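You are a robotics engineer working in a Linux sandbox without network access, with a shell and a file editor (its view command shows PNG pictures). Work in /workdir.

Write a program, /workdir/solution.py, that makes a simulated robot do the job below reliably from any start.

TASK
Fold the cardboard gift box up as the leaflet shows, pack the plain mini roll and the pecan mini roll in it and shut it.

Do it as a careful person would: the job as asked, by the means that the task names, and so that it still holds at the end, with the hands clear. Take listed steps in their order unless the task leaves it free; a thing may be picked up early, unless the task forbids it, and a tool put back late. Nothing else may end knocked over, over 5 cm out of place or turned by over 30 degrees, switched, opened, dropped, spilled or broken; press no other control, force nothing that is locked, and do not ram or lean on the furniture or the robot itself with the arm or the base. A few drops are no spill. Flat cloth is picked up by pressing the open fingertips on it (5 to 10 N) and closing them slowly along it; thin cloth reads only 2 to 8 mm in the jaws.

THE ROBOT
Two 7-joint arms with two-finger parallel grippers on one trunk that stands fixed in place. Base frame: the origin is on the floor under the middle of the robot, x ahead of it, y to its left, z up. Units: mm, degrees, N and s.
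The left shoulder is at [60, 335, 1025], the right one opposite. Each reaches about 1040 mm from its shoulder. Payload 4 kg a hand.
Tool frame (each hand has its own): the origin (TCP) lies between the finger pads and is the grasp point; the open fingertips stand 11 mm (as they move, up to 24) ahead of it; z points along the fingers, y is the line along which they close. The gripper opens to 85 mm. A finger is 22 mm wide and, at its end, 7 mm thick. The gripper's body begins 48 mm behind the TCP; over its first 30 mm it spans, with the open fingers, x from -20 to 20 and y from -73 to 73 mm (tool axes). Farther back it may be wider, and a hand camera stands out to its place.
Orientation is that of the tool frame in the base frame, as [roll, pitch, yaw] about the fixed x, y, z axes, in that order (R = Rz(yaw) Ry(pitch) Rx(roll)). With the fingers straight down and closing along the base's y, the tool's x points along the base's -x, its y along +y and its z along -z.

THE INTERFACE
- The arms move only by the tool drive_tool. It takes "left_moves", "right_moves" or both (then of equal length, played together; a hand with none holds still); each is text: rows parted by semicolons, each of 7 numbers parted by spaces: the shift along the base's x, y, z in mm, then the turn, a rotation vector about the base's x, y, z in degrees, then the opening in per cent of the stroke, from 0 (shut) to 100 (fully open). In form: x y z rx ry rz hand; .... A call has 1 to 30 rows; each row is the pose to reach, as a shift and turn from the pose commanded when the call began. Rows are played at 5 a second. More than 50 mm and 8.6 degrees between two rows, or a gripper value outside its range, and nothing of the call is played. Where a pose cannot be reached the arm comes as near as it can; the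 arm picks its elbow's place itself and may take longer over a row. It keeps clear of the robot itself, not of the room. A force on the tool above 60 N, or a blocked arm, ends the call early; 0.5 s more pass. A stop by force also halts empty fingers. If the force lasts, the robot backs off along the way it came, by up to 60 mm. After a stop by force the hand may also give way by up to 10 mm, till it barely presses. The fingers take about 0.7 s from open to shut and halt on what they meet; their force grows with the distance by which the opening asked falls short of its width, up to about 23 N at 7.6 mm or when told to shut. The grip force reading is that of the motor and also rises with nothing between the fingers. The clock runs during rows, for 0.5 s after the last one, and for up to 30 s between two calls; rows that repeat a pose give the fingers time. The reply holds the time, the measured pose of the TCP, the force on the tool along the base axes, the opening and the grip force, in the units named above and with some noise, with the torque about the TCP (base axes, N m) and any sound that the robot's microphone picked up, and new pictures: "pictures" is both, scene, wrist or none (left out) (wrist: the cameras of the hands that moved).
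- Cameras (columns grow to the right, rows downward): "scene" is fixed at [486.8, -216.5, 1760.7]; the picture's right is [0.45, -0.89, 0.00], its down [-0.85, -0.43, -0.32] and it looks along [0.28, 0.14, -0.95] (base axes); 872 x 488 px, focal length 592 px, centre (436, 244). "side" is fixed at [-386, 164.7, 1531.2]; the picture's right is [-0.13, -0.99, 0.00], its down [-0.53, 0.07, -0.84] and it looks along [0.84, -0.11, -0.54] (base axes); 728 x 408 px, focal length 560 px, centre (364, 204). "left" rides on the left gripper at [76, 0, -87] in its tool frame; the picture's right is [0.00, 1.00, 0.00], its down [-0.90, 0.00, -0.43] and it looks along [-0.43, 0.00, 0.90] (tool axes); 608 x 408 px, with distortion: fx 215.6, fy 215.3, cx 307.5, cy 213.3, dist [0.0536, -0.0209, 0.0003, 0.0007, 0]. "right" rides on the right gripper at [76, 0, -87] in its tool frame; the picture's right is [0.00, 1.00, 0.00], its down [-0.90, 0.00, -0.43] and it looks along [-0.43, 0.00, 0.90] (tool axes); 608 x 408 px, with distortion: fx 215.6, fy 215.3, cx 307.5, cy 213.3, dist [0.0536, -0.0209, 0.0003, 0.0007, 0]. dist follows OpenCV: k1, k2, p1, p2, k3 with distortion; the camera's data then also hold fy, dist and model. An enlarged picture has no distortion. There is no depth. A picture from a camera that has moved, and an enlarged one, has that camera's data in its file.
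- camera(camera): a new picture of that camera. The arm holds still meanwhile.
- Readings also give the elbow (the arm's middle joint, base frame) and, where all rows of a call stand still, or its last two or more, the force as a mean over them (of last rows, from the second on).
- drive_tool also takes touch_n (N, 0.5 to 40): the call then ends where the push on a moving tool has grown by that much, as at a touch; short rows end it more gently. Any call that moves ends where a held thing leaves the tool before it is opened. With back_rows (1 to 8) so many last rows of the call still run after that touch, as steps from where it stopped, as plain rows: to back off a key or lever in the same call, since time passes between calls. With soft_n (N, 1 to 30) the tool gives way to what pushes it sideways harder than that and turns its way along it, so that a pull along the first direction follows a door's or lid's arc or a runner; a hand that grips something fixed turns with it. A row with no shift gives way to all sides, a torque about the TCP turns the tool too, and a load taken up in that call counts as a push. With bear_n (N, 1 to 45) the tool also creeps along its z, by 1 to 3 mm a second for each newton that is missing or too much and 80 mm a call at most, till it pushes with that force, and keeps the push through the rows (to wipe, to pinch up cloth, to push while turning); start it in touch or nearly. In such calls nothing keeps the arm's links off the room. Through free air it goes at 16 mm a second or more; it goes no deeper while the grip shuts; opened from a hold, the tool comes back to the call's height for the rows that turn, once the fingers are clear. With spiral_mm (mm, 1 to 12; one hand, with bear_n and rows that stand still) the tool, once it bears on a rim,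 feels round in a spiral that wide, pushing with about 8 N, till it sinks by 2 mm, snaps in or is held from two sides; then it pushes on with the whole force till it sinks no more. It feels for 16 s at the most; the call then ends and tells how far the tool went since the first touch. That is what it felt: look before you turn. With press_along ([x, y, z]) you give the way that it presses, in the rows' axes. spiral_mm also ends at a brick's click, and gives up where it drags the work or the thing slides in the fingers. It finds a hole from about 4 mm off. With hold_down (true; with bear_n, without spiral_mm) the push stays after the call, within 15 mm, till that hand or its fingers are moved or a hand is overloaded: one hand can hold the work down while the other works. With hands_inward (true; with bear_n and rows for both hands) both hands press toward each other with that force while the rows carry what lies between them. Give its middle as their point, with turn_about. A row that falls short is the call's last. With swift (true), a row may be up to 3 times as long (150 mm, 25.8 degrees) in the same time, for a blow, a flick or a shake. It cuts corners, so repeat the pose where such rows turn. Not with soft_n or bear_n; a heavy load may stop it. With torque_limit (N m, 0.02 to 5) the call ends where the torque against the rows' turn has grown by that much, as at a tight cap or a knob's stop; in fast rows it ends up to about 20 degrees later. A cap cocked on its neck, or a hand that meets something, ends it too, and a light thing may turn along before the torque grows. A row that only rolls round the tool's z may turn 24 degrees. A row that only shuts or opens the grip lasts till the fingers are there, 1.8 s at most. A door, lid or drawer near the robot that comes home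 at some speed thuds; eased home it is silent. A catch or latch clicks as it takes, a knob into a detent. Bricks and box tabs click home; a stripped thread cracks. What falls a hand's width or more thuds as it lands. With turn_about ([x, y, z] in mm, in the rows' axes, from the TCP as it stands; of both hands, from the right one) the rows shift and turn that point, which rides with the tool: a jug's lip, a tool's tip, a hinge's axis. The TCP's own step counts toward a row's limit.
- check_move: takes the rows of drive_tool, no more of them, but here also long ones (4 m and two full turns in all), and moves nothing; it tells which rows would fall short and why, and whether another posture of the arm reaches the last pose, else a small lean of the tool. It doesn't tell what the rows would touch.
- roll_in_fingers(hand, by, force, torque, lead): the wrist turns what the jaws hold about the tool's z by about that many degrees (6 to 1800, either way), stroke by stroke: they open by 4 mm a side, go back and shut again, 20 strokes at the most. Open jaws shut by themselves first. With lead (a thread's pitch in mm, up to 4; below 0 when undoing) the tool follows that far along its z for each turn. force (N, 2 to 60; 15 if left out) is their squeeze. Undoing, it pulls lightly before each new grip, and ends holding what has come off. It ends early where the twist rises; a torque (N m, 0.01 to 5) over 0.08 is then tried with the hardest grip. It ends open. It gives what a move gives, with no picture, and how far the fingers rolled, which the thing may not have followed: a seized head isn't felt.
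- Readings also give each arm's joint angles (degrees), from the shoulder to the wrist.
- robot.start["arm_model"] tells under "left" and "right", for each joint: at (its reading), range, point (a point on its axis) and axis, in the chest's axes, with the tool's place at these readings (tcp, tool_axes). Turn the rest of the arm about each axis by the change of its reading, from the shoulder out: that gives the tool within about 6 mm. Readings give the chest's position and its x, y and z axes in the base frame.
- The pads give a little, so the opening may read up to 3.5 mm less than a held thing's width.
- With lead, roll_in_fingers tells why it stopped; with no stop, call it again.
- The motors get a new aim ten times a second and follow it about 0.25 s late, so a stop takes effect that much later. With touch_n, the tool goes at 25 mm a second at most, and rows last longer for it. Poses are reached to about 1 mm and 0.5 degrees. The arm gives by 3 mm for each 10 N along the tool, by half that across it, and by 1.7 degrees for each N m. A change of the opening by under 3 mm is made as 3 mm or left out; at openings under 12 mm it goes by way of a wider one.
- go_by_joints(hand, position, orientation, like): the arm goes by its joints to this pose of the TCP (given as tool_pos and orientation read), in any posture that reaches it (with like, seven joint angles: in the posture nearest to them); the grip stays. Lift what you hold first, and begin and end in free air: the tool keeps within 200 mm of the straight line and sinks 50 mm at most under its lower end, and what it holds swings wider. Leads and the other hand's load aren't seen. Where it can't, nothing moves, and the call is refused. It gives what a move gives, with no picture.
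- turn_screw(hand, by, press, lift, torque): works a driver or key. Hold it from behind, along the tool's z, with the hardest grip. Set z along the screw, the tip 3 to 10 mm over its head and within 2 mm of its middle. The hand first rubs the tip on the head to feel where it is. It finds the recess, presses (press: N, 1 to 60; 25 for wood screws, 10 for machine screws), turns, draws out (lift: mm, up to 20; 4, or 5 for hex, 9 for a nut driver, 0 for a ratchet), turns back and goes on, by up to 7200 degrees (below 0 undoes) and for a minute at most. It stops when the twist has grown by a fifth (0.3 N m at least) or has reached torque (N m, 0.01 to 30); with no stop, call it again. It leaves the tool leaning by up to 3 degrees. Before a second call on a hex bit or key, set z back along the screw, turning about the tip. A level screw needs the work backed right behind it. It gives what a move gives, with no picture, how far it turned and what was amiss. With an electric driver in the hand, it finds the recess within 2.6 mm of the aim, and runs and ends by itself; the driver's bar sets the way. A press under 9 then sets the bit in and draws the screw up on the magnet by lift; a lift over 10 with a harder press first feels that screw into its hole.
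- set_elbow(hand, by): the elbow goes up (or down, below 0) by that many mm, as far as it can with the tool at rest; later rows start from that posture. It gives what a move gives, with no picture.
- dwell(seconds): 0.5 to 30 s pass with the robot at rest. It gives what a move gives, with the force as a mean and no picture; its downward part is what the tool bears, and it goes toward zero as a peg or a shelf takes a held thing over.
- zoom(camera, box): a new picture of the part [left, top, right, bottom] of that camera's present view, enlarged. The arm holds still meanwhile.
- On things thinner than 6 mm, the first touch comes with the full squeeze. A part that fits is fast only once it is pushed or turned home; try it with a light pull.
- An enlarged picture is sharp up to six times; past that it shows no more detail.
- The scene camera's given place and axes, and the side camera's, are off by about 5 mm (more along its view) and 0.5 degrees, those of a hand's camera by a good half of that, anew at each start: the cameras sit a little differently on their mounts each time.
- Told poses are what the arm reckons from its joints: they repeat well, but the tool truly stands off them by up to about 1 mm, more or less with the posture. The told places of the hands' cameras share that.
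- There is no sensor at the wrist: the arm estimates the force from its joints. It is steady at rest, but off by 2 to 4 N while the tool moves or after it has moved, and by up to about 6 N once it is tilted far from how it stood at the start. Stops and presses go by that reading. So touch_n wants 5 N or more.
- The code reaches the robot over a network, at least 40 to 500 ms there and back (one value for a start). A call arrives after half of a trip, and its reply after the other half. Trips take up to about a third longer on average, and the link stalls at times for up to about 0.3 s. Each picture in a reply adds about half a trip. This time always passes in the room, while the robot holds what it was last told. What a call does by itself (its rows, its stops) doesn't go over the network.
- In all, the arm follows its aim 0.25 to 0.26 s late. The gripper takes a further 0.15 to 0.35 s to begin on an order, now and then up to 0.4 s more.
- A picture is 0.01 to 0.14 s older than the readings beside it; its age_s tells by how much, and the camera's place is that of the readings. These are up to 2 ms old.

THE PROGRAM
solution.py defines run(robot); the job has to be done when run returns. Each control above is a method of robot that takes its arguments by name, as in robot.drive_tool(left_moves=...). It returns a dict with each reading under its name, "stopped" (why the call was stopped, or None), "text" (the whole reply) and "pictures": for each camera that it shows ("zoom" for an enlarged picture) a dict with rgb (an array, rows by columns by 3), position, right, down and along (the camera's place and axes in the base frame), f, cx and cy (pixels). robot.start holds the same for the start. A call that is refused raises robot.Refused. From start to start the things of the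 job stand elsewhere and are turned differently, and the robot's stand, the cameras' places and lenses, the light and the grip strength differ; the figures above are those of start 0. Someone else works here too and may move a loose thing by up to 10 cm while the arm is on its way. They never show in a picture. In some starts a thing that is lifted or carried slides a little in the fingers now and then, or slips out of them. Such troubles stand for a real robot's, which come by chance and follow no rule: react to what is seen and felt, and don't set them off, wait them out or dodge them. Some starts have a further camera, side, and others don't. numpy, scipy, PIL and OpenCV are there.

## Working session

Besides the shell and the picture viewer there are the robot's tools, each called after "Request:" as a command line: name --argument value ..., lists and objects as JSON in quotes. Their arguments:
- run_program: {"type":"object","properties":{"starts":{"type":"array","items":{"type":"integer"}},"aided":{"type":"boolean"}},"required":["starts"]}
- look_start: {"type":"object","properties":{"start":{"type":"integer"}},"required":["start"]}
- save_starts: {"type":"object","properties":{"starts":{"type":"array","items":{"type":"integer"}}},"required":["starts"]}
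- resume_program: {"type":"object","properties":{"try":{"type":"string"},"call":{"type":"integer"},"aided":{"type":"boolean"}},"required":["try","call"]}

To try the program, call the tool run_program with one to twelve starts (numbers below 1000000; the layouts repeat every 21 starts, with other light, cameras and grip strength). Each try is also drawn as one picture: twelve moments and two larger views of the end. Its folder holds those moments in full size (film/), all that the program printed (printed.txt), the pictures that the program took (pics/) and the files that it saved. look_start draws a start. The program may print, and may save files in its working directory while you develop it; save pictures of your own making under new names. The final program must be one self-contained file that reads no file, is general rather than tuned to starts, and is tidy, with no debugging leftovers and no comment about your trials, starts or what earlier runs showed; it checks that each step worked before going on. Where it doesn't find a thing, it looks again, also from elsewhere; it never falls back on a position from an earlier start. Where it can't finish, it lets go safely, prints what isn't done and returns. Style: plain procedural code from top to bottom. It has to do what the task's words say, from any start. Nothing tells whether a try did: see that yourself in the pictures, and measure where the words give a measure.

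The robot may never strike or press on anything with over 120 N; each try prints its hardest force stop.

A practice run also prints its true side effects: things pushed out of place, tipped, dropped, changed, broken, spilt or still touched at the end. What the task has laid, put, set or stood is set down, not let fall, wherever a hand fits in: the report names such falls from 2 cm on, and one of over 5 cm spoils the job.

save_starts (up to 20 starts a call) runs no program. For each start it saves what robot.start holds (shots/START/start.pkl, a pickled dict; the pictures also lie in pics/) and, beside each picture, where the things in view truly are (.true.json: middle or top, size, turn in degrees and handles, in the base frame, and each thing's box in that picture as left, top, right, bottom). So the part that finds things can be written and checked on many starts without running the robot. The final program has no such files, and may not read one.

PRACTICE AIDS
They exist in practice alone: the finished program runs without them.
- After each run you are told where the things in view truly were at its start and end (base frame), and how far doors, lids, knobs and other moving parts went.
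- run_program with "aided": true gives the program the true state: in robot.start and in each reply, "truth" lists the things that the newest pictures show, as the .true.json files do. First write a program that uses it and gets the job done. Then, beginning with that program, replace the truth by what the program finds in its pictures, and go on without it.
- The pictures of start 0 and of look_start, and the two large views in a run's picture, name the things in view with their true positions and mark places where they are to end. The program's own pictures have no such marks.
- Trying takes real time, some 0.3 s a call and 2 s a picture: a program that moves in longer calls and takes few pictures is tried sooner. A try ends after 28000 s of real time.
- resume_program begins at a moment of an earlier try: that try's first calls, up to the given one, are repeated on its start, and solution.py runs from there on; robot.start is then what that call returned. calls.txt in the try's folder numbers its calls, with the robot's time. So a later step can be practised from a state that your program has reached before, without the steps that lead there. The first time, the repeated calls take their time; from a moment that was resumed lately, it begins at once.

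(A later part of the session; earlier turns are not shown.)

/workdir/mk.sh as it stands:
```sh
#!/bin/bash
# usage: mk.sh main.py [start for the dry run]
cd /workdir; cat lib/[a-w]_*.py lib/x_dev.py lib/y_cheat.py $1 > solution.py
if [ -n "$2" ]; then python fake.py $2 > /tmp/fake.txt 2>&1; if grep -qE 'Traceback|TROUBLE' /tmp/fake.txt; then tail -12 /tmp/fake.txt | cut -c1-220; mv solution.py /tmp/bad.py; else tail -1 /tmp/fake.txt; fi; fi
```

```bash
cd /workdir && cat lib/f_ops.py
```

```text
# ---------------------------------------------------------------- folding
# Folded card springs back by about two fifths, so each panel is bent past its place and kept there a while.

def jaws(outer, inner, z):
    """Fingers down, with the faces of their pads at two places along the box and their tips at a height."""
    return aim((0, (outer + inner) / 2, z + tip(inner - outer)), -Z, Y), inner - outer


def placed(pose, strokes):
    return [[(pose @ part, opening) for part, opening in stroke] for stroke in strokes]


def raise_side(side):
    """Lift a side off the table by its edge with one pad, and bend it over."""
    name, s, length, peak = side + " side", SIDES[side], 49.3, 156

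    def pad_at(reach, height, opening=70):
        pose = shift(s * (84 + reach), 0, height) @ turn(Y, 3.5 * s) @ aim((0, 0, 0), -Z, s * X)
        return pose @ shift(0, -opening / 2, -tip(opening)), opening

    def pad_on(angle, opening=70, back=0):
        cos, sin = np.cos(np.radians(angle)), np.sin(np.radians(angle))
        radius = length if angle < 90 else length - 11
        below = np.interp(angle, [30, 60, 80], [4, 8, 11]) if angle < 90 else 0
        return pad_at(radius * cos + 1.5 * sin - 1 + back, 1.5 + radius * sin - 1.5 * cos - below, opening)

    start = state["folds"].get(name, 0)
    hand, (down, up, upright, over, away) = prepare([[
        [pad_at(length + 5, 6), pad_at(length + 5, -1.5), pad_at(length, -1.5)] if start < 35
        else [pad_on(min(start, 80), back=12)],
        [pad_on(angle) for angle in np.linspace(np.clip(start, 47, 75), 75, 4)],
        [pad_on(angle) for angle in (87, 95, 102)],
        [pad_on(104, opening) for opening in np.linspace(65, 15, 11)]
        + [pad_on(angle, 15) for angle in np.linspace(110, peak, 6)],
        [pad_on(angle, 15) for angle in np.linspace(peak, 100, 4)] + [pad_at(1, length + 8, 15)]]],
        holds([(-45 * s, 0, CARD), (-25 * s, 45, CARD), (-25 * s, -45, CARD)]), 28, [(145 * s, 15), (145 * s, -15)])
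    box, anchor = state["box"], measured(OTHER[hand])[:2, 3]
    play(hand, down[:1])
    if start < 35:
        work(hand, *[pose for pose, _ in down[1:]], step=4)
        inward = -s * box[:3, 0]
        rises = [0, 0, 0, 0, 0, 2, *np.arange(4, 0.65 * length, 3)]
        move(hand, *[shift(z=rise) @ state["aim"][hand] for rise in rises], bear_n=15, press_along=inward.tolist())
        say('bear', hand)
        state["aim"][hand] = shift(*(4 * inward)) @ state["aim"][hand]
    for stroke in (up, upright, over):
        state["box"] = shift(*(measured(OTHER[hand])[:2, 3] - anchor)) @ box
        play(hand, stroke)
        if stroke is not over:
            state["aim"][hand] = measured(hand)
    call("dwell", seconds=5)
    play(hand, away)
    state["folds"][name] = 89


def fold_ear(side, end):
    """Pinch an ear and turn it in."""
    s, e = SIDES[side], 1 if end == "back" else -1
    crease = np.array([84 * s, 58.2 * e, 0])

    def on_ear(angle, opening=0, outward=0):
        return turn(Z * s * e, angle, crease) @ pinch_at(crease + (outward * s, 36 * e, 33), X), opening

    hand, (close, over, back) = prepare([[
        [on_ear(0, *step) for step in np.linspace((56, 14), (12, 1), 7)] + [on_ear(0, 12)],
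        [on_ear(angle) for angle in np.linspace(0, 150, 20)],
        [on_ear(angle) for angle in np.linspace(150, 88, 9)] + [on_ear(88, 24)] * 3]],
        holds([(0, -130 * e, CARD), (-30 * s, -20 * e, CARD)]), 20, [(0, -130 * e)])
    play(hand, close)
    pinch(hand, "the ear")
    play(hand, over)
    call("dwell", seconds=4)
    play(hand, back)
    state["folds"]["%s %s ear" % (side, end)] = 88


# The two long strips: the way they lie, and how far their last crease and their edge are from the base.
STRIPS = {"front wall": (np.eye(4), 55.6, 101.9), "back wall": (HALF_TURN, 162.1, 204.3)}
STRIP_FOOT = np.array([0, -61.6, CARD / 2])


def start_strip(wall):
    """Take the tray by its other end and tip it, so that the table bends a strip up far enough to get under it."""
    side, _, length = STRIPS[wall]
    places = (-48, 48) if wall == "front wall" else (0, -35, 35)
    ways = [placed(side, [[(pinch_at((x, 58, 22), Y), 34)],
                          [(turn(X, angle, STRIP_FOOT * [1, 1, 0]) @ pinch_at((x, 58, 22), Y), 0)
                           for angle in np.linspace(0, 50, 10)]]) for x in places]
    ground = [tuple(carry(side, (x, -55 - length, 0))[:2]) for x in (-40, 40)]
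    hand, (down, tipping) = prepare(ways, ground=ground)
    play(hand, down)
    pinch(hand, "the tray")
    play(hand, tipping)
    call("dwell", seconds=4)
    play(hand, tipping[::-1] + down * 3)
    state["folds"][wall] = 20


def stand_up(wall, depth):
    """Strokes that push a strip upright with one pad and pinch it, so far below its edge."""
    side, _, length = STRIPS[wall]

    def behind_edge(angle, back=0, opening=42):
        y, z = -60.6 - back - length * np.cos(np.radians(angle)), length * np.sin(np.radians(angle))
        pose, opening = jaws(y, y + opening, z - np.interp(angle, (20, 40, 70, 89), (15, 22, 22, 15)))
        return turn(X, np.interp(angle, (20, 70), (30, 0)), np.array([0, y, z])) @ pose, opening

    start = state["folds"][wall]
    return placed(side, [
        [behind_edge(start, 28, 64)] + [behind_edge(angle, 0, opening) for angle, opening in np.linspace((start, 60), (89, 42), 12)],
        [jaws(-63.1, -63.1 + gap, length - below) for gap, below in np.linspace((38, 16), (15, 24), 4)]
        + [jaws(-63.1, -48.1, length - below) for below in np.linspace(24, depth, 4)]
        + [(jaws(-61.6, -61.6, length - depth)[0], 15)]])


def crease_end(wall, low, tilt):
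    """Stand a strip up, pinch its last panel and bend that in by swinging the strip out under it."""
    side, radius, length = STRIPS[wall]
    hinge = STRIP_FOOT + radius * Z

    def pinched(angle, lean, opening=0):
        way = carry(turn(X, 90 - angle, STRIP_FOOT), hinge) - hinge
        return shift(*way) @ turn(X, -lean, hinge) @ jaws(-61.6, -61.6, length - 28)[0], opening

    way = stand_up(wall, 28) + placed(side, [
        [pinched(*step) for step in np.linspace((90, 0), (low, tilt), 14)],
        [pinched(*step) for step in np.linspace((low, tilt), (44, tilt - 20), 5)] + [pinched(44, tilt - 20, 48)] * 3])
    points = [(0, 48, CARD), (0, 55, CARD)] if wall == "front wall" else [(x, -22, CARD) for x in (0, -40, 40)]
    hand, (up, close, over, back) = prepare([placed(shift(x), way) for x in (-25, 25)], holds(points), 28)
    play(hand, up, close)
    pinch(hand, "the " + wall)
    play(hand, over)
    call("dwell", seconds=4)
    play(hand, back)
    nudge(hand, -34 * state["aim"][hand][:3, 2])
    state["folds"].update({wall: 44, "inner wall" if wall == "front wall" else "flap": tilt + 24})


def lock_front():
    """Roll the inner wall over the ears between the jaws, and press on the wall's top till its tabs click home."""
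    def on_face(front, top, inner, radius, outer=None):
        folds = {"front wall": front, "wall top": top, "inner wall": inner}
        point = carry(panel_pose("inner wall", folds), (0, -117.2 - radius, 0))
        face = point[1] + 1 - 3.5 * (1 + np.clip((180 - front - top - inner) / 20, -1, 1))
        return jaws(face - 48 if outer is None else outer, face, point[2])

    start = state["folds"]["front wall"]
    way = [[on_face(start - 14, 0, 44, 33)] + [on_face(front, 3, 50, 33) for front in np.linspace(start, 90, 6)],
           [on_face(90, *step) for step in np.linspace((5, 60, 33), (11, 95, 36), 5)],
           [on_face(90, *step) for step in np.linspace((12, 103, 37, -72), (13, 135, 42, -63), 7)],
           [jaws(-63, -63 + gap, z) for gap, z in np.linspace((24, 17), (14, 13), 4)] + [(jaws(-57, -57, 12)[0], 0)] * 4,
           [(jaws(-58, -58, z)[0], 0) for z in (10, 8, 6, 4, 6, 8, 10)]]
    locked = {"front wall": 90, "wall top": 86, "inner wall": 94}
    hand, way, (top,) = prepare([placed(shift(x), way) for x in (40, -40)], holds([(0, 48, CARD), (0, 55, CARD)]), 30,
                                then=[(holds([(x, -58, 55) for x in (-55, 55)], locked), -1)])
    play(hand, *way)
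    state["folds"].update(locked)
    withdraw(OTHER[hand])
    grip(hand, 13)
    press_on(OTHER[hand], top, 30)
    say('press', OTHER[hand], hand)
    for _ in range(5):
        nudge(OTHER[hand], -4 * Z, step=1)
        grip(hand, 0)
        say('shut', OTHER[hand], hand)
        grip(hand, 13)
        say('loose', OTHER[hand], hand)
        if state["clicks"] >= 2 or force(OTHER[hand])[2] > 40:
            break
    grip(hand, 30)


def fold_wing(side):
    """One hand stands the lid up and clamps it while the other pushes a wing in."""
    s = SIDES[side]

    def pushing(angle, lean, clear=0):
        cos, sin = np.cos(np.radians(angle)), np.sin(np.radians(angle))
        normal, pose = np.array([s * sin, cos, 0]), turn(Y, s * lean) @ aim((0, 0, 0), -Z, Y)
        clear += CARD / 2 + abs(normal @ pose[:3, :2]) @ (PAD / 2, 7)
        radius = np.interp(angle, (0, 90, 170), (38, 31, 28))
        point = np.array([79.5 * s, 61.7, 120]) + radius * np.array([s * cos, -sin, 0]) + clear * normal
        return shift(*point) @ pose @ shift(z=-tip(0))

    pushes = [[pose @ roll for pose in [pushing(0, lean, 14)] + [pushing(angle, lean) for angle in np.linspace(0, 168, 14)]]
              for lean in (30, 45) for roll in (np.eye(4), HALF_TURN)]
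    way = stand_up("back wall", 60)
    clamp = way[-1][-1][0]
    way.append([(turn(X, -angle, STRIP_FOOT * [1, -1, 1]) @ clamp, 0) for angle in np.linspace(0, 34, 6)])
    hand, (up, close, back), push = prepare([way], holds([(x, -22, CARD) for x in (0, 40 * s)]), 24, then=[(pushes, 1)])
    play(hand, up, close)
    pinch(hand, "the lid")
    nudge(hand, -2 * Z)
    state["folds"]["back wall"] = 90
    withdraw(OTHER[hand])
    travel(OTHER[hand], state["box"] @ hover(push[0]), 0)
    state["busy"].add(OTHER[hand])
    work(OTHER[hand], *push[:7]); say('mid', OTHER[hand], hand)
    work(OTHER[hand], *push[7:])
    call("dwell", seconds=5); say('peak', OTHER[hand], hand)
    work(OTHER[hand], *push[:6:-1])
    state["folds"][side + " wing"] = 92
    withdraw(OTHER[hand])
    play(hand, back + [(back[-1][0], 44)] * 3)
    nudge(hand, -72 * state["aim"][hand][:3, 2])
    state["folds"]["back wall"] = 44


def shut_lid():
    """With the jaws astride the lid's edge, push the lid over, tuck its flap in and press it home."""
    def on_card(panel, radius, back, slope, flap=0):
        pose = panel_pose(panel, {"back wall": back, "lid": 180 - back - slope, "flap": flap})
        return carry(pose, (0, PANELS[panel][1][1] + radius, 0))

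    def behind(back, slope, lean, opening, off=0):
        angle = np.radians(min(slope, 90 + lean))
        point = on_card("lid", 113, back, slope) + (0, off + 15 * np.cos(angle), -15 * np.sin(angle))
        return turn(X, -lean, point) @ jaws(point[1] - opening, point[1], point[2])[0], opening

    def on_flap(back, slope, flap, opening):
        _, y, z = on_card("flap", 26, back, slope, flap)
        return jaws(y, y + opening, z)

    def on_lid(back, slope, front, lean=0):
        hinge = on_card("lid", 0, back, slope)
        point = np.array([0, front + 64, hinge[2] + (hinge[1] - front - 64) * np.tan(np.radians(slope))])
        return turn(X, -lean, point) @ jaws(front, *point[1:])[0], 64

    start, bent = state["folds"]["back wall"], state["folds"].get("lid", 0)
    way = [[behind(start, 180 - start - bent, 20, 66, 24)]
           + [behind(*step, 20, 62) for step in np.linspace((start, 180 - start - bent), (86, 84), 9)],
           [behind(*step, 62) for step in np.linspace((88, 78, 20), (90, 48, 24), 6)] + [behind(90, 48, 24, 38)] * 3,
           [behind(90, *step, 38) for step in np.linspace((47, 18), (42, 0), 4)],
           [on_flap(*step) for step in np.linspace((88, 39, 62, 42), (85, 34, 72, 64), 6)],
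           [on_flap(*step, 64) for step in np.linspace((83, 32, 76), (83, 23, 109), 9)],
           [on_lid(*step) for step in np.linspace((83, 21, -41.5), (85, 15, -45), 3)],
           [on_lid(*step) for step in np.linspace((85, 12, -50, 0), (90, -2.3, -60, 7), 6)]]
    corners = [[shift(x * s, -63, 52) @ turn(X, 22) @ turn(Y, s * aside) @ aim((-7 * s, -3, tip(0)), -Z, X) @ roll]
               for s in (-1, 1) for x in (40, 50) for aside in (30, 42) for roll in (np.eye(4), HALF_TURN)]
    hand, way = prepare([placed(shift(x), way) for x in (30, -30)], corners, 24)
    unloaded = force(hand)
    for stroke in way:
        for first in range(0, len(stroke), 3):
            play(hand, stroke[first:first + 3]); say('   holder', OTHER[hand])
            if np.linalg.norm(force(hand) - unloaded) > 26:
                raise Trouble("the lid sticks")
    state["folds"].update({"back wall": 90, "lid": 90, "flap": 90})
    call("dwell", seconds=4); say('held', hand)
    nudge(hand, 15 * Z); say('up', hand)
    call('dwell', seconds=5); say('later', hand)
```

```bash
cd /workdir && cat lib/g_rolls.py lib/x_dev.py lib/y_cheat.py src/e32.py fake.py
```

```text
# ---------------------------------------------------------------- the rolls
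# A roll's frame lies on the table under its middle, with x along it.

ROLL_CORE = np.array([(x, 0, 0) for x in (-42, 0, 42)], float)
BOARD = 8.0


def note_roll(name, roll):
    """Remember where a roll lies, so that the hands and the carton keep off it."""
    state["blocks"][name] = (roll, -ROLL / 2, ROLL / 2)
    corners = carry(roll, ROLL / 2 * [(-1, -1, 0), (-1, 1, 0), (1, 1, 0), (1, -1, 0)])
    state["free"] = np.minimum(state["free"], distance_to(painted(cells(corners))))


def roll_grasps(crosses, alongs):
    """Grasps that lean across a roll and along it, each with its cost, its way in, and the openings before and in it."""
    grasps = []
    for cross, along, spin in itertools.product(crosses, alongs, (0, 180)):
        cos, sin = np.cos(np.radians(cross)), abs(np.sin(np.radians(cross)))
        opening = np.interp(abs(cross), (10, 30, 55), (58, 50, 44))
        short = max(-9, ((opening / 2 + 7) * sin - 17) / cos)
        pose = (turn(X, cross) @ shift(-along / 8, 0, short + PAD / 2 * abs(np.sin(np.radians(along))))
                @ turn(Y, along) @ aim((0, 0, tip(36)), -Z, Y) @ turn(Z, spin))
        grasps.append({"cost": abs(cross) / 8 + abs(along) / 30, "pose": pose, "way": turn(X, cross)[:3, 2],
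                       "open": opening, "shut": 2 * np.sqrt(400 - max(short, 0) ** 2) - 5.5})
    return grasps


def best_grasp(name, roll, grasps):
    """The cost, the hand and the grasp with which a roll is best picked up."""
    blocks = [block for block in obstacles() if block is not state["blocks"].get(name)]
    runs = np.array([[shift(*(grasp["way"] * far)) @ grasp["pose"] for far in (0, 50)] for grasp in grasps])
    costs = [strain(hand, roll @ runs, 50, blocks, reach=731) + [grasp["cost"] for grasp in grasps] for hand in HANDS]
    side, k = np.unravel_index(np.argmin(costs), np.shape(costs))
    return costs[side][k] - grasps[k]["cost"], HANDS[side], grasps[k]


def squeezed(hand):
    return state["reply"][hand + "_grip_force"]


def pick_up(name, roll, hand, grasp):
    """Take a roll lightly enough not to dent it, and raise it a little."""
    before = shift(*(grasp["way"] * 50)) @ grasp["pose"]
    travel(hand, shift(z=25) @ roll @ before, grasp["open"])
    state["busy"].add(hand)
    roll = check_roll(name, roll, hand)
    move(hand, roll @ before)
    move(hand, roll @ grasp["pose"], step=12)
    for opening in grasp["shut"] - np.array([0, 3.2, 6.4]):
        grip(hand, opening)
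        print('   grip %.1f'%opening, width(hand), squeezed(hand), force(hand))
        if squeezed(hand) > 2.7:
            break
    nudge(hand, 10 * Z, step=4)
    if squeezed(hand) < 1.5:
        grip(hand, grasp["open"])
        raise Trouble("the fingers did not get the %s roll" % name)
    del state["blocks"][name]
    state["loads"][hand] = carry(np.linalg.inv(grasp["pose"]), ROLL_CORE)


def set_down(name, hand, pose, opening, way):
    """Lower a roll to where the hand is to leave it, and draw the fingers off."""
    if squeezed(hand) < 1.2:
        raise Trouble("the %s roll slipped out" % name)
    move(hand, shift(z=8) @ pose, step=20)
    move(hand, pose, step=4)
    print('   down', width(hand), squeezed(hand), force(hand))
    grip(hand, opening)
    del state["loads"][hand]
    nudge(hand, 55 * way, step=15)


def bring_nearer(name, roll):
    """Move a roll that is too far off to be taken from above to a nearer place on the table."""
    cost, hand, grasp = best_grasp(name, roll, roll_grasps([0] + [s * a for a in range(10, 60, 5) for s in (-1, 1)],
                                                           range(-45, 46, 15)))
    if cost >= IMPOSSIBLE:
        raise Trouble("the %s roll is out of reach" % name)
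    places = np.mgrid[-300:301:30, -300:301:30, -40:41:20].reshape(3, -1).T
    goals = shift(z=19) @ flat_pose(*(places + (*roll[:2, 3], yaw_of(roll))).T)
    room = np.minimum(look_up("free", carry(goals, ROLL_CORE)), look_up("inside", carry(goals, ROLL_CORE))).min(-1)
    costs = np.linalg.norm(places / (200, 200, 60), axis=1) + shortfall((room - 30) / 40)
    blocks = [block for block in obstacles() if block is not state["blocks"].get(name)]
    best = (IMPOSSIBLE, None)
    for k in np.argsort(costs):
        if costs[k] > best[0] - 0.3:
            break
        way = np.array(between(roll, goals[k], 25)) @ shift(z=10)
        cost = costs[k] + strain(hand, np.r_[way[len(way) // 2:], [goals[k]]] @ grasp["pose"], 50, blocks, reach=731)
        cost += shortfall((min(block_gap(carry(way, ROLL_CORE), block, 21) for block in blocks) - 10) / 20)
        if cost < best[0]:
            later, _, again = best_grasp(name, goals[k], roll_grasps([0], (-15, 0, 15)))
            best = min(best, (cost + later + again["cost"], goals[k]), key=lambda entry: entry[0])
    if best[1] is None:
        raise Trouble("there is no nearer place for the %s roll" % name)
    print('NEARER', hand, cost, roll[:2,3], yaw_of(roll), '->', best[0], best[1][:2,3], yaw_of(best[1]), grasp)
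    pick_up(name, roll, hand, grasp)
    pose = best[1] @ grasp["pose"]
    move(hand, shift(z=max(10, (state["aim"][hand] - pose)[2, 3])) @ pose, step=14, swing=4)
    set_down(name, hand, pose, grasp["open"], best[1][:3, :3] @ grasp["way"])
    note_roll(name, best[1])


def pack_roll(name, place):
    """Lay a roll in the carton, so far behind its middle."""
    for _ in range(3):
        roll = find_roll(name)
        cost, hand, grasp = best_grasp(name, roll, roll_grasps((0, -10, 10), range(-30, 31, 15)))
        if cost < 4:
            break
        bring_nearer(name, roll)
        let_go()
    else:
        raise Trouble("the %s roll does not come within reach" % name)
    print('DIRECT', hand, cost, grasp)
    ways = [[[(shift(0, y, z) @ turn(Z, spin) @ grasp["pose"], 42)
              for y, z in ((-25, 95), (place, 95), (place, CARD + 20))]] for spin in (0, 180)]
    (before, over, down), = [[pose for pose, _ in stroke] for stroke in arrange(ways, hands=[hand])["way"]]
    pick_up(name, roll, hand, grasp)
    nudge(hand, 58 * Z, step=15)
    travel(hand, state["box"] @ before)
    if not glance(hand):
        raise Trouble("the carton is not where it was")
    work(hand, over, step=20)
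    set_down(name, hand, state["box"] @ down, 42, Z)


# ---------------------------------------------------------------- development aids
import builtins
np.set_printoptions(precision=1, suppress=True, linewidth=200)
LOG = open('log.txt', 'w')
def print(*a): builtins.print(*a, file=LOG, flush=True)
SHORT = {'left side':'LS','right side':'RS','left front ear':'LFE','right front ear':'RFE','left back ear':'LBE','right back ear':'RBE','front wall':'FW','wall top':'WT','inner wall':'IW','back wall':'BW','lid':'LID','flap':'FL','left wing':'LW','right wing':'RW'}
def truth():
    return {t['name'].replace('cardboard gift box','').replace('lid ','').strip():t for t in state['reply'].get('truth') or []}
def tfolds():
    return {n:t['now'] for n,t in truth().items() if 'now' in t}
def tbox():
    T=truth(); M={'':(0,0),'back wall':(0,61.7),'front wall':(0,-61.6),'left side':(-84,0),'right side':(84,0)}
    A=[m for n,m in M.items() if n in T]; B=[T[n]['pivot' if n else 'centre'][:2] for n in M if n in T]
    A=np.array(A,float);B=np.array(B,float);A0=A-A.mean(0);B0=B-B.mean(0)
    a=np.degrees(np.arctan2((A0[:,0]*B0[:,1]-A0[:,1]*B0[:,0]).sum(),(A0*B0).sum())) if len(A)>2 else T['']['yaw']
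    c=B.mean(0)-turn(Z,a)[:2,:2]@A.mean(0)
    return flat_pose(c[0],c[1],a)
def cheat():
    state['box']=tbox(); state['folds'].update(tfolds())
def say(tag,*hands):
    r=state['reply']; B=state['box']; T=truth(); out=[tag,'#%d'%state['calls']]
    for h in hands:
        m=measured(h)
        out.append('| %s%s e%s F%s w%.1f'%(h[0],carry(np.linalg.inv(B),m[:3,3]).round(),B[:3,:3].T@(m-state['aim'][h])[:3,3],B[:3,:3].T@force(h),width(h)))
    if '' in T:
        t=T['']; out.append('| box%s y%d t%d'%(carry(np.linalg.inv(B),t['centre']).round(),(t['yaw']-yaw_of(B)+180)%360-180,t['tilt']))
    seen=state.setdefault('said',{})
    for n,a in tfolds().items():
        if abs(a-seen.get(n,0))>1.2: out.append('%s=%.0f'%(SHORT[n],a)); seen[n]=a
    print(*out)
_call=call
def call(control,**kw):
    r=_call(control,**kw); state['calls']+=1
    for l in r['text'].split('\n'):
        if l.startswith('heard') or 'out of reach' in l: print('   ',l[:200])
    if 'would meet' in r['text']:
        A,B=[balls(h,measured(h),width(h)) for h in HANDS]; D=np.linalg.norm(A[:,None]-B,axis=2)-RADII[:,None]-RADII
        print('    MEET',[(int(D.flat[k]),*map(int,np.unravel_index(k,D.shape))) for k in np.argsort(D,axis=None)[:4]],[round(posture(h,measured(h))[1][2]-r[h+'_elbow'][2]) for h in HANDS])
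    if r.get('stopped'): print('    STOP',r['stopped'][:100])
    return r
def begin(robot,calls=0):
    state.update(robot=robot,reply=dict(robot.start),blocks={},folds={},busy=set(),calls=calls,clicks=0,lenses={},loads={})
    state['aim']={h:measured(h) for h in HANDS}
    state['opening']={h:min(85,width(h)) if width(h)>3.5 else 0 for h in HANDS}
def shot(*cams):
    for c in cams: call('camera',camera=c)

import pickle
_as_view=as_view
def as_view(picture,camera):
    v=_as_view(picture,camera)
    if state.get('record'):
        r={k:x for k,x in state['reply'].items() if k not in('pictures','truth','text')}
        p={**picture,'rgb':cv2.imencode('.png',picture['rgb'])[1]}
        pickle.dump(dict(picture=p,camera=camera,reply=r,truth=truth(),box=state.get('box'),folds=dict(state['folds']),tag=state.get('tag'),lenses=dict(state['lenses']),loads=dict(state['loads'])),open('v%04d_%s.pkl'%(state['calls'],camera),'wb'))
    return v
def glance(hand):
    call('camera',camera=hand); old=state['box']
    if '' in truth(): state['box']=tbox()
    return True
def inspect():
    shot('scene'); cheat(); say('seen')
def room(n):
    import pickle
    state.update(pickle.load(open('/workdir/my/rooms.pkl','rb'))[n])
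STEPS=[(raise_side,'left'),(raise_side,'right'),(fold_ear,'left','front'),(fold_ear,'right','front'),(fold_ear,'left','back'),(fold_ear,'right','back'),
 (start_strip,'front wall'),(crease_end,'front wall',20,20),(lock_front,),(start_strip,'back wall'),(fold_wing,'left'),(fold_wing,'right'),(crease_end,'back wall',22,35),(shut_lid,)]
def steps(a,b=99):
    for k,(f,*args) in list(enumerate(STEPS))[a:b]:
        print('==',k,f.__name__,*args,'#%d'%state['calls'])
        try: f(*args); let_go(); inspect()
        except Trouble as e: print('TROUBLE',e); return
def troll(name):
    t=truth().get(name+' mini roll') or state.setdefault('rolls',{})[name]; state.setdefault('rolls',{})[name]=t
    print('   roll',name,t['centre'],t['yaw'],t['tilt'])
    return shift(z=t['centre'][2]-TABLE)@flat_pose(*t['centre'][:2],t['yaw'])
def find_roll(name):
    look('scene'); r=troll(name); look_at(r[:3,3],230); r=troll(name); note_roll(name,r); return r
def check_roll(name,roll,hand):
    look(hand); r=troll(name)
    return r if r[:3,0]@roll[:3,0]>0 else r@HALF_TURN
def run(robot):
    begin(robot); cheat(); state['record']=True
    map_room([as_view(p,c) for c,p in robot.start['pictures'].items()]); cheat()
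    for n in ('plain','pecan'): note_roll(n,troll(n))
    park('left'); park('right')
    for n,v in (('plain',33),('pecan',-14)):
        try: pack_roll(n,v); let_go(); look('scene'); print(carry(np.linalg.inv(state['box']),troll(n)[:3,3]))
        except Trouble as e: print('TROUBLE',e); return
import sys,pickle,runpy,time,numpy as np,os
from scipy.spatial.transform import Rotation as Rot
class Fake:
    class Refused(Exception): pass
    def __init__(s,n):
        s.start=pickle.load(open(f'/workdir/shots/{n}/start.pkl','rb')); s.r={k:v for k,v in s.start.items() if k!='pictures'}; s.n=0; s.t=0
        s.r['text']=''; s.r['stopped']=None
        import glob,json
        T={t['name']:t for f in glob.glob(f'/workdir/shots/{n}/pics/*.true.json') for t in (lambda d:d if isinstance(d,list) else d.get('things',d))(json.load(open(f)))}
        s.rolls={k:T[k+' mini roll'] for k in('plain','pecan')}
        for h in ('left','right'): s.r[h+'_elbow']=[0,0,3000]
    def drive_tool(s,**kw):
        s.n+=1
        for h in ('left','right'):
            if h+'_moves' in kw:
                R=np.array([[float(x) for x in r.split()] for r in kw[h+'_moves'].split(';')]); assert len(R)<=30
                A=np.vstack([np.zeros(7),R]); assert np.linalg.norm(np.diff(A[:,:3],axis=0),axis=1).max()<50
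                Q=Rot.from_rotvec(A[:,3:6],degrees=True); assert np.degrees((Q[1:]*Q[:-1].inv()).magnitude()).max()<8.6
                assert 0<=R[:,6].min() and R[:,6].max()<=100
                s.r[h+'_tool_pos']=list(s.r[h+'_tool_pos']+R[-1,:3]); s.r[h+'_orientation']=list((Q[-1]*Rot.from_euler('xyz',s.r[h+'_orientation'],degrees=True)).as_euler('xyz',degrees=True))
                s.r[h+'_grip_width']=max(3,R[-1,6]*.85); k=len(R); s.r[h+'_grip_force']=3
        s.t+=k*.2+.8; s.r['time']=s.t
        return dict(s.r)
    def dwell(s,seconds): s.t+=seconds; return dict(s.r)
    def camera(s,camera): return {**s.r,'pictures':{camera:s.start['pictures'][camera]}}
    def set_elbow(s,**kw): return dict(s.r)
LAY={0:(560.8,26.2,11.6),1:(534,-49,59.2),2:(637,271,52.1),3:(614,179,-163.4),4:(583,-18,-170.3),5:(642,236,158.4),6:(546,-10,-107.1),7:(532,-80,37.2),8:(606,230,-175.5),9:(453,-201,-27.8),10:(529,321,42.2),11:(402,-216,151.4),12:(559,88,93),13:(612,59,28.8),14:(439,-251,37.6),15:(645,218,-157),16:(577.8,218.5,-132.1),17:(582,95,68.8),18:(488,153,57.6),19:(697,270,47.4),20:(571,162,12.1)}
if __name__=='__main__':
    os.chdir('/tmp')
    for n in map(int,sys.argv[1:]):
        G={}; exec(compile(open('/workdir/solution.py').read(),'solution.py','exec'),G)
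        def cheat():
            if 'box' not in G['state']: G['state']['box']=G['flat_pose'](*LAY[n])
        G['cheat']=cheat; G['N']=n; G['say']=lambda *a:None; G['print']=print
        r=Fake(n); t=time.time()
        def troll(name):
            t=r.rolls[name]; b=G['state']['blocks'].get(name)
            return b[0] if b else G['shift'](z=27)@G['flat_pose'](*t['centre'][:2],t['yaw'])
        G['troll']=troll; G['as_view']=G['_as_view']
        try: G['run'](r)
        except G['Trouble'] as e: print('TROUBLE',e)
        print('start',n,'calls',r.n,'sim',round(r.t),'cpu %.1f'%(time.time()-t))
```

```bash
cd /workdir && sed -i 's/^# A roll.s frame lies on the table under its middle, with x along it./# A roll'"'"'s frame lies at its middle, with x along it./; /^BOARD = 8.0/d' lib/g_rolls.py && sed -i "s/print('NEARER', hand, cost, /print('NEARER', hand, /" lib/g_rolls.py && ./mk.sh src/e32.py 0 && cat /tmp/fake.txt | cut -c1-200 | grep -v '^ *\[' | tail -40
```

```text
start 0 calls 66 sim 117 cpu 3.2
NEARER right [990. -88.] -110.0 -> 2.6661756662054756 [810. -88.] -150.0 {'cost': 6.75, 'pose': array([[ -1. ,   0. ,  -0.3,   3.9],
   grip 30.4 30.395999999999997 3 [0. 0. 0.]
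   down 30.395999999999997 3 [0. 0. 0.]
DIRECT right 0.3379267793075489 {'cost': 0.5, 'pose': array([[-1. ,  0. , -0.3,  3.9],
PLAN 1.2 [1.2 0. ] right [565.  25.] 12 
   grip 34.5 34.5015 3 [0. 0. 0.]
   down 34.5015 3 [0. 0. 0.]
NEARER right [ 934. -237.] -110.0 -> 1.3708836373992332 [ 784. -267.] -110.0 {'cost': 4.125, 'pose': array([[-0.9,  0. , -0.5,  7.4],
   grip 34.5 34.5015 3 [0. 0. 0.]
   down 34.5015 3 [0. 0. 0.]
DIRECT right 0.0 {'cost': 0.5, 'pose': array([[-1. ,  0. , -0.3,  3.9],
PLAN 1.2 [1.2 0. ] right [565.  25.] 12 
   grip 34.5 34.5015 3 [0. 0. 0.]
   down 34.5015 3 [0. 0. 0.]
start 0 calls 66 sim 117 cpu 3.2
```

Request:
run_program --starts '[0,16,6,17]' --aided true

```text
start 0: the program ran to its end; ended at 37 s after 21 calls; force stops 0; side effects: none; picture: runs/067_start0/film.png
truly, at the start (base frame, mm): cardboard gift box middle [561.0, 26.0, 741.0], turned 12.0 degrees; plain mini roll middle [990.0, -88.0, 767.0], turned -110.0 degrees; cardboard gift box inside top [560.0, 28.0, 743.0], turned 12.0 degrees; pecan mini roll middle [934.0, -237.0, 767.0], turned -110.0 degrees; cardboard gift box lid middle [527.0, 190.0, 741.0], turned to -0.0 degrees (shut 90.0, open 0.0); cardboard gift box back wall middle [543.0, 111.0, 741.0], turned to -0.0 degrees (shut 90.0, open 0.0); cardboard gift box left lid wing middle [431.0, 173.0, 741.0], turned to 0.0 degrees (shut 90.0, open 0.0); cardboard gift box left back ear middle [437.0, 88.0, 741.0], turned to 0.0 degrees (shut 90.0, open 0.0); cardboard gift box lid flap middle [512.0, 265.0, 741.0], turned to 0.0 degrees (shut 90.0, open 0.0); cardboard gift box right lid wing middle [622.0, 213.0, 741.0], turned to 0.0 degrees (shut 90.0, open 0.0); cardboard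 gift box right back ear middle [650.0, 132.0, 741.0], turned to 0.0 degrees (shut 90.0, open 0.0); cardboard gift box left side middle [454.0, 4.0, 741.0], turned to 0.0 degrees (shut 90.0, open 0.0); cardboard gift box right side middle [667.0, 48.0, 741.0], turned to 0.0 degrees (shut 90.0, open 0.0); cardboard gift box front wall middle [578.0, -58.0, 741.0], turned to -0.0 degrees (shut 90.0, open 0.0); leaflet middle [790.0, 267.0, 873.0], turned -37.0 degrees; cardboard gift box left front ear middle [472.0, -81.0, 741.0], turned to -0.0 degrees (shut 90.0, open 0.0)
truly, at the end (base frame, mm): cardboard gift box middle [561.0, 26.0, 741.0], turned 12.0 degrees; plain mini roll middle [995.0, -89.0, 767.0], turned -110.0 degrees; cardboard gift box inside top [560.0, 28.0, 743.0], turned 12.0 degrees; pecan mini roll middle [934.0, -237.0, 767.0], turned -110.0 degrees; narrow serving board middle [962.0, -162.0, 744.0], turned 160.0 degrees; cardboard gift box right front ear middle [685.0, -37.0, 741.0], turned to -0.0 degrees (shut 90.0, open 0.0); cardboard gift box right side middle [667.0, 48.0, 741.0], turned to 0.0 degrees (shut 90.0, open 0.0); cardboard gift box inner wall middle [589.0, -112.0, 741.0], turned to -0.0 degrees (shut 90.0, open 0.0); cardboard gift box wall top middle [584.0, -85.0, 741.0], turned to -0.0 degrees (shut 90.0, open 0.0); cardboard gift box right back ear middle [650.0, 132.0, 741.0], turned to 0.0 degrees (shut 90.0, open 0.0); leaflet middle [790.0, 267.0, 873.0], turned -37.0 degrees; cardboard gift box lid flap middle [512.0, 265.0, 741.0], turned to 0.0 degrees (shut 90.0, open 0.0); cardboard gift box front wall middle [578.0, -58.0, 741.0], turned to -0.0 degrees (shut 90.0, open 0.0); cardboard gift box left lid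 wing middle [431.0, 173.0, 741.0], turned to 0.0 degrees (shut 90.0, open 0.0); cardboard gift box lid middle [527.0, 190.0, 741.0], turned to -0.0 degrees (shut 90.0, open 0.0)
truly, parts that move: cardboard gift box lid turns from 90 (shut) to 0 (open) degrees: -0 at the start, -0 to -0 on the way, -0 at the end; cardboard gift box back wall turns from 90 (shut) to 0 (open) degrees: -0 at the start, -0 to -0 on the way, -0 at the end; cardboard gift box left lid wing turns from 90 (shut) to 0 (open) degrees: 0 at the start, 0 to 0 on the way, 0 at the end; cardboard gift box left back ear turns from 90 (shut) to 0 (open) degrees: 0 at the start, 0 to 0 on the way, 0 at the end; cardboard gift box lid flap turns from 90 (shut) to 0 (open) degrees: 0 at the start, 0 to 0 on the way, 0 at the end; cardboard gift box right lid wing turns from 90 (shut) to 0 (open) degrees: 0 at the start, 0 to 0 on the way, 0 at the end; cardboard gift box right back ear turns from 90 (shut) to 0 (open) degrees: 0 at the start, 0 to 0 on the way, 0 at the end; cardboard gift box left side turns from 90 (shut) to 0 (open) degrees: 0 at the start, 0 to 0 on the way, 0 at the end

start 16: the program ran to its end; ended at 38 s after 20 calls; force stops 0; side effects: none; picture: runs/067_start16/film.png
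truly, at the start (base frame, mm): cardboard gift box middle [578.0, 219.0, 741.0], turned -132.0 degrees; plain mini roll middle [978.0, -135.0, 767.0], turned 85.0 degrees; cardboard gift box inside top [579.0, 217.0, 743.0], turned -132.0 degrees; pecan mini roll middle [992.0, 24.0, 767.0], turned 85.0 degrees; cardboard gift box wall top middle [493.0, 295.0, 741.0], turned to -0.0 degrees (shut 90.0, open 0.0); cardboard gift box front wall middle [514.0, 276.0, 741.0], turned to -0.0 degrees (shut 90.0, open 0.0); cardboard gift box inner wall middle [473.0, 313.0, 741.0], turned to -0.0 degrees (shut 90.0, open 0.0); cardboard gift box right front ear middle [440.0, 197.0, 741.0], turned to -0.0 degrees (shut 90.0, open 0.0); cardboard gift box right side middle [505.0, 138.0, 741.0], turned to 0.0 degrees (shut 90.0, open 0.0); cardboard gift box left front ear middle [586.0, 358.0, 741.0], turned to -0.0 degrees (shut 90.0, open 0.0); cardboard gift box left side middle [651.0, 299.0, 741.0], turned to 0.0 degrees (shut 90.0, open 0.0); cardboard gift box back wall middle [642.0, 161.0, 741.0], turned to -0.0 degrees (shut 90.0, open 0.0); cardboard gift box right back ear middle [569.0, 81.0, 741.0], turned to 0.0 degrees (shut 90.0, open 0.0); cardboard gift box right lid wing middle [639.0, 32.0, 741.0], turned to 0.0 degrees (shut 90.0, open 0.0); cardboard gift box left back ear middle [714.0, 241.0, 741.0], turned to 0.0 degrees (shut 90.0, open 0.0); leaflet middle [809.0, 365.0, 873.0], turned -43.0 degrees
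truly, at the end (base frame, mm): cardboard gift box middle [578.0, 219.0, 741.0], turned -132.0 degrees; plain mini roll middle [978.0, -135.0, 767.0], turned 85.0 degrees; cardboard gift box inside top [579.0, 217.0, 743.0], turned -132.0 degrees; pecan mini roll middle [992.0, 24.0, 767.0], turned 85.0 degrees; narrow serving board middle [984.0, -56.0, 744.0], turned -5.0 degrees; cardboard gift box lid flap middle [759.0, 55.0, 741.0], turned to 0.0 degrees (shut 90.0, open 0.0); cardboard gift box inner wall middle [473.0, 313.0, 741.0], turned to -0.0 degrees (shut 90.0, open 0.0); cardboard gift box lid middle [702.0, 106.0, 741.0], turned to -0.0 degrees (shut 90.0, open 0.0); cardboard gift box right lid wing middle [639.0, 32.0, 741.0], turned to 0.0 degrees (shut 90.0, open 0.0); cardboard gift box wall top middle [493.0, 295.0, 741.0], turned to -0.0 degrees (shut 90.0, open 0.0); cardboard gift box left lid wing middle [769.0, 177.0, 741.0], turned to 0.0 degrees (shut 90.0, open 0.0); cardboard gift box front wall middle [514.0, 276.0, 741.0], turned to -0.0 degrees (shut 90.0, open 0.0); cardboard gift box right front ear middle [440.0, 197.0, 741.0], turned to -0.0 degrees (shut 90.0, open 0.0); cardboard gift box left front ear middle [586.0, 358.0, 741.0], turned to -0.0 degrees (shut 90.0, open 0.0); cardboard gift box back wall middle [642.0, 161.0, 741.0], turned to -0.0 degrees (shut 90.0, open 0.0); cardboard gift box right side middle [505.0, 138.0, 741.0], turned to 0.0 degrees (shut 90.0, open 0.0)
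truly, parts that move: cardboard gift box wall top turns from 90 (shut) to 0 (open) degrees: -0 at the start, -0 to -0 on the way, -0 at the end; cardboard gift box front wall turns from 90 (shut) to 0 (open) degrees: -0 at the start, -0 to -0 on the way, -0 at the end; cardboard gift box inner wall turns from 90 (shut) to 0 (open) degrees: -0 at the start, -0 to -0 on the way, -0 at the end; cardboard gift box right front ear turns from 90 (shut) to 0 (open) degrees: -0 at the start, -0 to -0 on the way, -0 at the end; cardboard gift box right side turns from 90 (shut) to 0 (open) degrees: 0 at the start, 0 to 0 on the way, 0 at the end; cardboard gift box left front ear turns from 90 (shut) to 0 (open) degrees: -0 at the start, -0 to -0 on the way, -0 at the end; cardboard gift box left side turns from 90 (shut) to 0 (open) degrees: 0 at the start, 0 to 0 on the way, 0 at the end; cardboard gift box back wall turns from 90 (shut) to 0 (open) degrees: -0 at the start, -0 to -0 on the way, -0 at the end

start 6: the program ran to its end; ended at 155 s after 92 calls; force stops 0; side effects: none; picture: runs/067_start6/film.png
truly, at the start (base frame, mm): cardboard gift box middle [546.0, -10.0, 741.0], turned -107.0 degrees; plain mini roll middle [893.0, -191.0, 767.0], turned 85.0 degrees; cardboard gift box inside top [547.0, -10.0, 743.0], turned -107.0 degrees; pecan mini roll middle [907.0, -32.0, 767.0], turned 85.0 degrees; cardboard gift box right side middle [514.0, -114.0, 741.0], turned to 0.0 degrees (shut 90.0, open 0.0); cardboard gift box left front ear middle [494.0, 120.0, 741.0], turned to -0.0 degrees (shut 90.0, open 0.0); cardboard gift box right back ear middle [596.0, -139.0, 741.0], turned to 0.0 degrees (shut 90.0, open 0.0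); cardboard gift box right front ear middle [430.0, -88.0, 741.0], turned to -0.0 degrees (shut 90.0, open 0.0); cardboard gift box inner wall middle [410.0, 32.0, 741.0], turned to -0.0 degrees (shut 90.0, open 0.0); cardboard gift box wall top middle [437.0, 24.0, 741.0], turned to -0.0 degrees (shut 90.0, open 0.0); cardboard gift box front wall middle [463.0, 16.0, 741.0], turned to -0.0 degrees (shut 90.0, open 0.0); cardboard gift box left side middle [578.0, 94.0, 741.0], turned to 0.0 degrees (shut 90.0, open 0.0); cardboard gift box right lid wing middle [680.0, -153.0, 741.0], turned to 0.0 degrees (shut 90.0, open 0.0); cardboard gift box back wall middle [628.0, -35.0, 741.0], turned to -0.0 degrees (shut 90.0, open 0.0); cardboard gift box left back ear middle [660.0, 69.0, 741.0], turned to 0.0 degrees (shut 90.0, open 0.0); cardboard gift box lid middle [706.0, -59.0, 741.0], turned to -0.0 degrees (shut 90.0, open 0.0)
truly, at the end (base frame, mm): cardboard gift box middle [548.0, -11.0, 741.0], turned -107.0 degrees; plain mini roll middle [585.0, -21.0, 762.0], turned -106.0 degrees; cardboard gift box inside top [550.0, -11.0, 743.0], turned -107.0 degrees; pecan mini roll middle [532.0, -6.0, 762.0], turned -107.0 degrees
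truly, parts that move: cardboard gift box right side turns from 90 (shut) to 0 (open) degrees: 0 at the start, 0 to 0 on the way, 0 at the end; cardboard gift box left front ear turns from 90 (shut) to 0 (open) degrees: -0 at the start, -0 to -0 on the way, 0 at the end; cardboard gift box right back ear turns from 90 (shut) to 0 (open) degrees: 0 at the start, 0 to 0 on the way, 0 at the end; cardboard gift box right front ear turns from 90 (shut) to 0 (open) degrees: -0 at the start, -0 to -0 on the way, 0 at the end; cardboard gift box inner wall turns from 90 (shut) to 0 (open) degrees: -0 at the start, -0 to -0 on the way, -0 at the end; cardboard gift box wall top turns from 90 (shut) to 0 (open) degrees: -0 at the start, -0 to -0 on the way, -0 at the end; cardboard gift box front wall turns from 90 (shut) to 0 (open) degrees: -0 at the start, -0 to -0 on the way, 0 at the end; cardboard gift box left side turns from 90 (shut) to 0 (open) degrees: 0 at the start, 0 to 0 on the way, 0 at the end

start 17: the program ran to its end; ended at 43 s after 22 calls; force stops 0; side effects: gx plain broken; picture: runs/067_start17/film.png
truly, at the start (base frame, mm): cardboard gift box middle [582.0, 95.0, 741.0], turned 69.0 degrees; plain mini roll middle [844.0, -72.0, 767.0], turned -60.0 degrees; cardboard gift box inside top [580.0, 95.0, 743.0], turned 69.0 degrees; pecan mini roll middle [923.0, -211.0, 767.0], turned -60.0 degrees; cardboard gift box right back ear middle [541.0, 227.0, 741.0], turned to 0.0 degrees (shut 90.0, open 0.0); cardboard gift box back wall middle [501.0, 126.0, 741.0], turned to -0.0 degrees (shut 90.0, open 0.0); cardboard gift box right lid wing middle [458.0, 247.0, 741.0], turned to 0.0 degrees (shut 90.0, open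 0.0); cardboard gift box lid middle [426.0, 155.0, 741.0], turned to -0.0 degrees (shut 90.0, open 0.0); cardboard gift box right side middle [621.0, 196.0, 741.0], turned to 0.0 degrees (shut 90.0, open 0.0); cardboard gift box left side middle [542.0, -7.0, 741.0], turned to 0.0 degrees (shut 90.0, open 0.0); cardboard gift box left front ear middle [624.0, -38.0, 741.0], turned to -0.0 degrees (shut 90.0, open 0.0); cardboard gift box lid flap middle [354.0, 183.0, 741.0], turned to 0.0 degrees (shut 90.0, open 0.0); cardboard gift box left back ear middle [462.0, 25.0, 741.0], turned to 0.0 degrees (shut 90.0, open 0.0); cardboard gift box left lid wing middle [388.0, 65.0, 741.0], turned to 0.0 degrees (shut 90.0, open 0.0); cardboard gift box right front ear middle [702.0, 164.0, 741.0], turned to -0.0 degrees (shut 90.0, open 0.0); cardboard gift box front wall middle [662.0, 63.0, 741.0], turned to -0.0 degrees (shut 90.0, open 0.0)
truly, at the end (base frame, mm): cardboard gift box middle [582.0, 95.0, 741.0], turned 69.0 degrees; plain mini roll middle [844.0, -73.0, 767.0], turned -60.0 degrees; cardboard gift box inside top [580.0, 95.0, 743.0], turned 69.0 degrees; pecan mini roll middle [923.0, -211.0, 767.0], turned -60.0 degrees; narrow serving board middle [884.0, -142.0, 744.0], turned -150.0 degrees; cardboard gift box inner wall middle [714.0, 43.0, 741.0], turned to -0.0 degrees (shut 90.0, open 0.0); cardboard gift box wall top middle [688.0, 53.0, 741.0], turned to -0.0 degrees (shut 90.0, open 0.0); cardboard gift box left front ear middle [624.0, -38.0, 741.0], turned to -0.0 degrees (shut 90.0, open 0.0); cardboard gift box front wall middle [662.0, 63.0, 741.0], turned to -0.0 degrees (shut 90.0, open 0.0); cardboard gift box right front ear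 middle [702.0, 164.0, 741.0], turned to -0.0 degrees (shut 90.0, open 0.0); cardboard gift box left side middle [542.0, -7.0, 741.0], turned to 0.0 degrees (shut 90.0, open 0.0); cardboard gift box right side middle [621.0, 196.0, 741.0], turned to 0.0 degrees (shut 90.0, open 0.0); leaflet middle [846.0, 295.0, 873.0], turned -47.0 degrees; cardboard gift box left back ear middle [462.0, 25.0, 741.0], turned to 0.0 degrees (shut 90.0, open 0.0); cardboard gift box back wall middle [501.0, 126.0, 741.0], turned to -0.0 degrees (shut 90.0, open 0.0); cardboard gift box right back ear middle [541.0, 227.0, 741.0], turned to 0.0 degrees (shut 90.0, open 0.0)
truly, parts that move: cardboard gift box right back ear turns from 90 (shut) to 0 (open) degrees: 0 at the start, 0 to 0 on the way, 0 at the end; cardboard gift box back wall turns from 90 (shut) to 0 (open) degrees: -0 at the start, -0 to -0 on the way, -0 at the end; cardboard gift box right lid wing turns from 90 (shut) to 0 (open) degrees: 0 at the start, 0 to 0 on the way, 0 at the end; cardboard gift box lid turns from 90 (shut) to 0 (open) degrees: -0 at the start, -0 to -0 on the way, -0 at the end; cardboard gift box right side turns from 90 (shut) to 0 (open) degrees: 0 at the start, 0 to 0 on the way, 0 at the end; cardboard gift box left side turns from 90 (shut) to 0 (open) degrees: 0 at the start, 0 to 0 on the way, 0 at the end; cardboard gift box left front ear turns from 90 (shut) to 0 (open) degrees: -0 at the start, -0 to -0 on the way, -0 at the end; cardboard gift box lid flap turns from 90 (shut) to 0 (open) degrees: 0 at the start, 0 to 0 on the way, 0 at the end
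```

```bash
cd /workdir && for s in 0 16 6 17; do echo "--- $s"; grep -v '^ *\[' runs/067_start$s/log.txt | sed 's/.pose.: array.*//' | cut -c1-200; tail -3 runs/067_start$s/printed.txt; done; ls runs/067_start17 runs/067_start17/film
```

```text
--- 0
   roll plain [990.0, -88.0, 767.0] -110.0 0
   roll pecan [934.0, -237.0, 767.0] -110.0 0
   roll plain [990.0, -88.0, 767.0] -110.0 0
   roll plain [990.0, -88.0, 767.0] -110.0 0
NEARER right [990. -88.] -110.0 -> 2.42580513675519 [810. -88.] -150.0 {'cost': 6.75, 
   roll plain [990.0, -88.0, 767.0] -110.0 0
   grip 30.4 30.4 0.1 [ 0.1 -0.7  2.7]
   grip 27.2 28.1 1.8 [-0.4 -0.7  3.2]
   grip 24.0 23.9 1.2 [ 0.1 -0.2  4.8]
    STOP stopped in row 3 (right hand): the held thing left the tool; the commanded pose is now the measured 
TROUBLE the fingers did not get the plain roll
--- 16
   roll plain [978.0, -135.0, 767.0] 85.0 0
   roll pecan [992.0, 24.0, 767.0] 85.0 0
   roll plain [978.0, -135.0, 767.0] 85.0 0
   roll plain [978.0, -135.0, 767.0] 85.0 0
NEARER right [ 978. -135.] 85.0 -> 1.7552042885439012 [ 738. -135.] 125.00000000000001 {'cost': 5.5, 
   roll plain [978.0, -135.0, 767.0] 85.0 0
   grip 33.8 35.1 3.2 [ 0.2 -1.7  0.9]
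    STOP stopped in row 3 (right hand): the held thing left the tool; the commanded pose is now the measured 
TROUBLE the fingers did not get the plain roll
--- 6
   roll plain [893.0, -191.0, 767.0] 85.0 0
   roll pecan [907.0, -32.0, 767.0] 85.0 0
   roll plain [893.0, -191.0, 767.0] 85.0 0
   roll plain [893.0, -191.0, 767.0] 85.0 0
NEARER right [ 893. -191.] 85.0 -> 1.4201689158133532 [ 773. -281.] 65.0 {'cost': 3.125, 
   roll plain [893.0, -191.0, 767.0] 85.0 0
   grip 34.5 35.7 2.7 [ 1.4 -1.3  1.4]
   grip 31.3 32.7 5.6 [ 1.2 -1.5  1.7]
   down 32.7 6.4 [ 0.6 -1.9  2.3]
   roll plain [775.0, -281.0, 759.0] 65.0 0
   roll plain [775.0, -281.0, 759.0] 65.0 0
DIRECT right 0.0 {'cost': 0.5, 
PLAN 0.0 [0. 0.] right [546. -10.] -107 
   roll plain [775.0, -281.0, 759.0] 65.0 0
   grip 34.5 35.7 3.5 [ 1.2 -1.3  1.8]
   down 35.7 3.0 [ 2.4  0.  -0.9]
   roll plain [578.0, -19.0, 762.0] -107.0 0
   roll pecan [907.0, -32.0, 767.0] 85.0 0
   roll pecan [907.0, -32.0, 767.0] 85.0 0
NEARER right [907. -32.] 85.0 -> 5.75966838176381 [697. 178.] 105.00000000000001 {'cost': 4.75, 
   roll pecan [907.0, -32.0, 767.0] 85.0 0
   grip 34.5 35.7 2.8 [ 1.2 -1.6  1.4]
   down 35.7 2.8 [ 0.2 -0.4  2. ]
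   roll pecan [700.0, 179.0, 759.0] 105.0 0
   roll pecan [700.0, 179.0, 759.0] 105.0 0
DIRECT left 0.455377186255421 {'cost': 0.0, 
PLAN 0.0 [0. 0.] left [546. -10.] -107 
   roll pecan [700.0, 179.0, 759.0] 105.0 0
   grip 34.5 36.1 2.9 [ 1.  -0.5  2.7]
   down 36.1 3.9 [ 0.7 -0.9  1.2]
   roll pecan [532.0, -6.0, 762.0] -107.0 0
--- 17
   roll plain [844.0, -72.0, 767.0] -60.0 0
   roll pecan [923.0, -211.0, 767.0] -60.0 0
   roll plain [844.0, -72.0, 767.0] -60.0 0
   roll plain [844.0, -72.0, 767.0] -60.0 0
DIRECT left 1.2128688915404156 {'cost': 2.25, 
PLAN 0.0 [0. 0.] left [582.  95.] 69 
   roll plain [844.0, -72.0, 767.0] -60.0 0
    STOP stopped in row 3 (left hand): the held thing left the tool; the commanded pose is now the measured o
   grip 34.5 35.1 0.6 [-2.4  3.3 -3.2]
    STOP stopped in row 3 (left hand): the held thing left the tool; the commanded pose is now the measured o
   grip 31.3 40.5 1.0 [-2.9  3.7 -3.4]
    STOP stopped in row 3 (left hand): the held thing left the tool; the commanded pose is now the measured o
   grip 28.1 28.9 0.7 [-3.   2.4 -2.4]
TROUBLE the fingers did not get the plain roll
runs/067_start17:
calls.txt
film
film.png
log.txt
pics
printed.txt
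solution.py
v0000_left.pkl
v0000_right.pkl
v0000_scene.pkl
v0000_side.pkl
v0009_scene.pkl
v0012_right.pkl
v0015_left.pkl

runs/067_start17/film:
00_0s.png
01_6s.png
02_12s.png
03_12s.png
04_18s.png
05_20s.png
06_25s.png
07_30s.png
08_36s.png
09_36s.png
10_42s.png
11_43s.png
```

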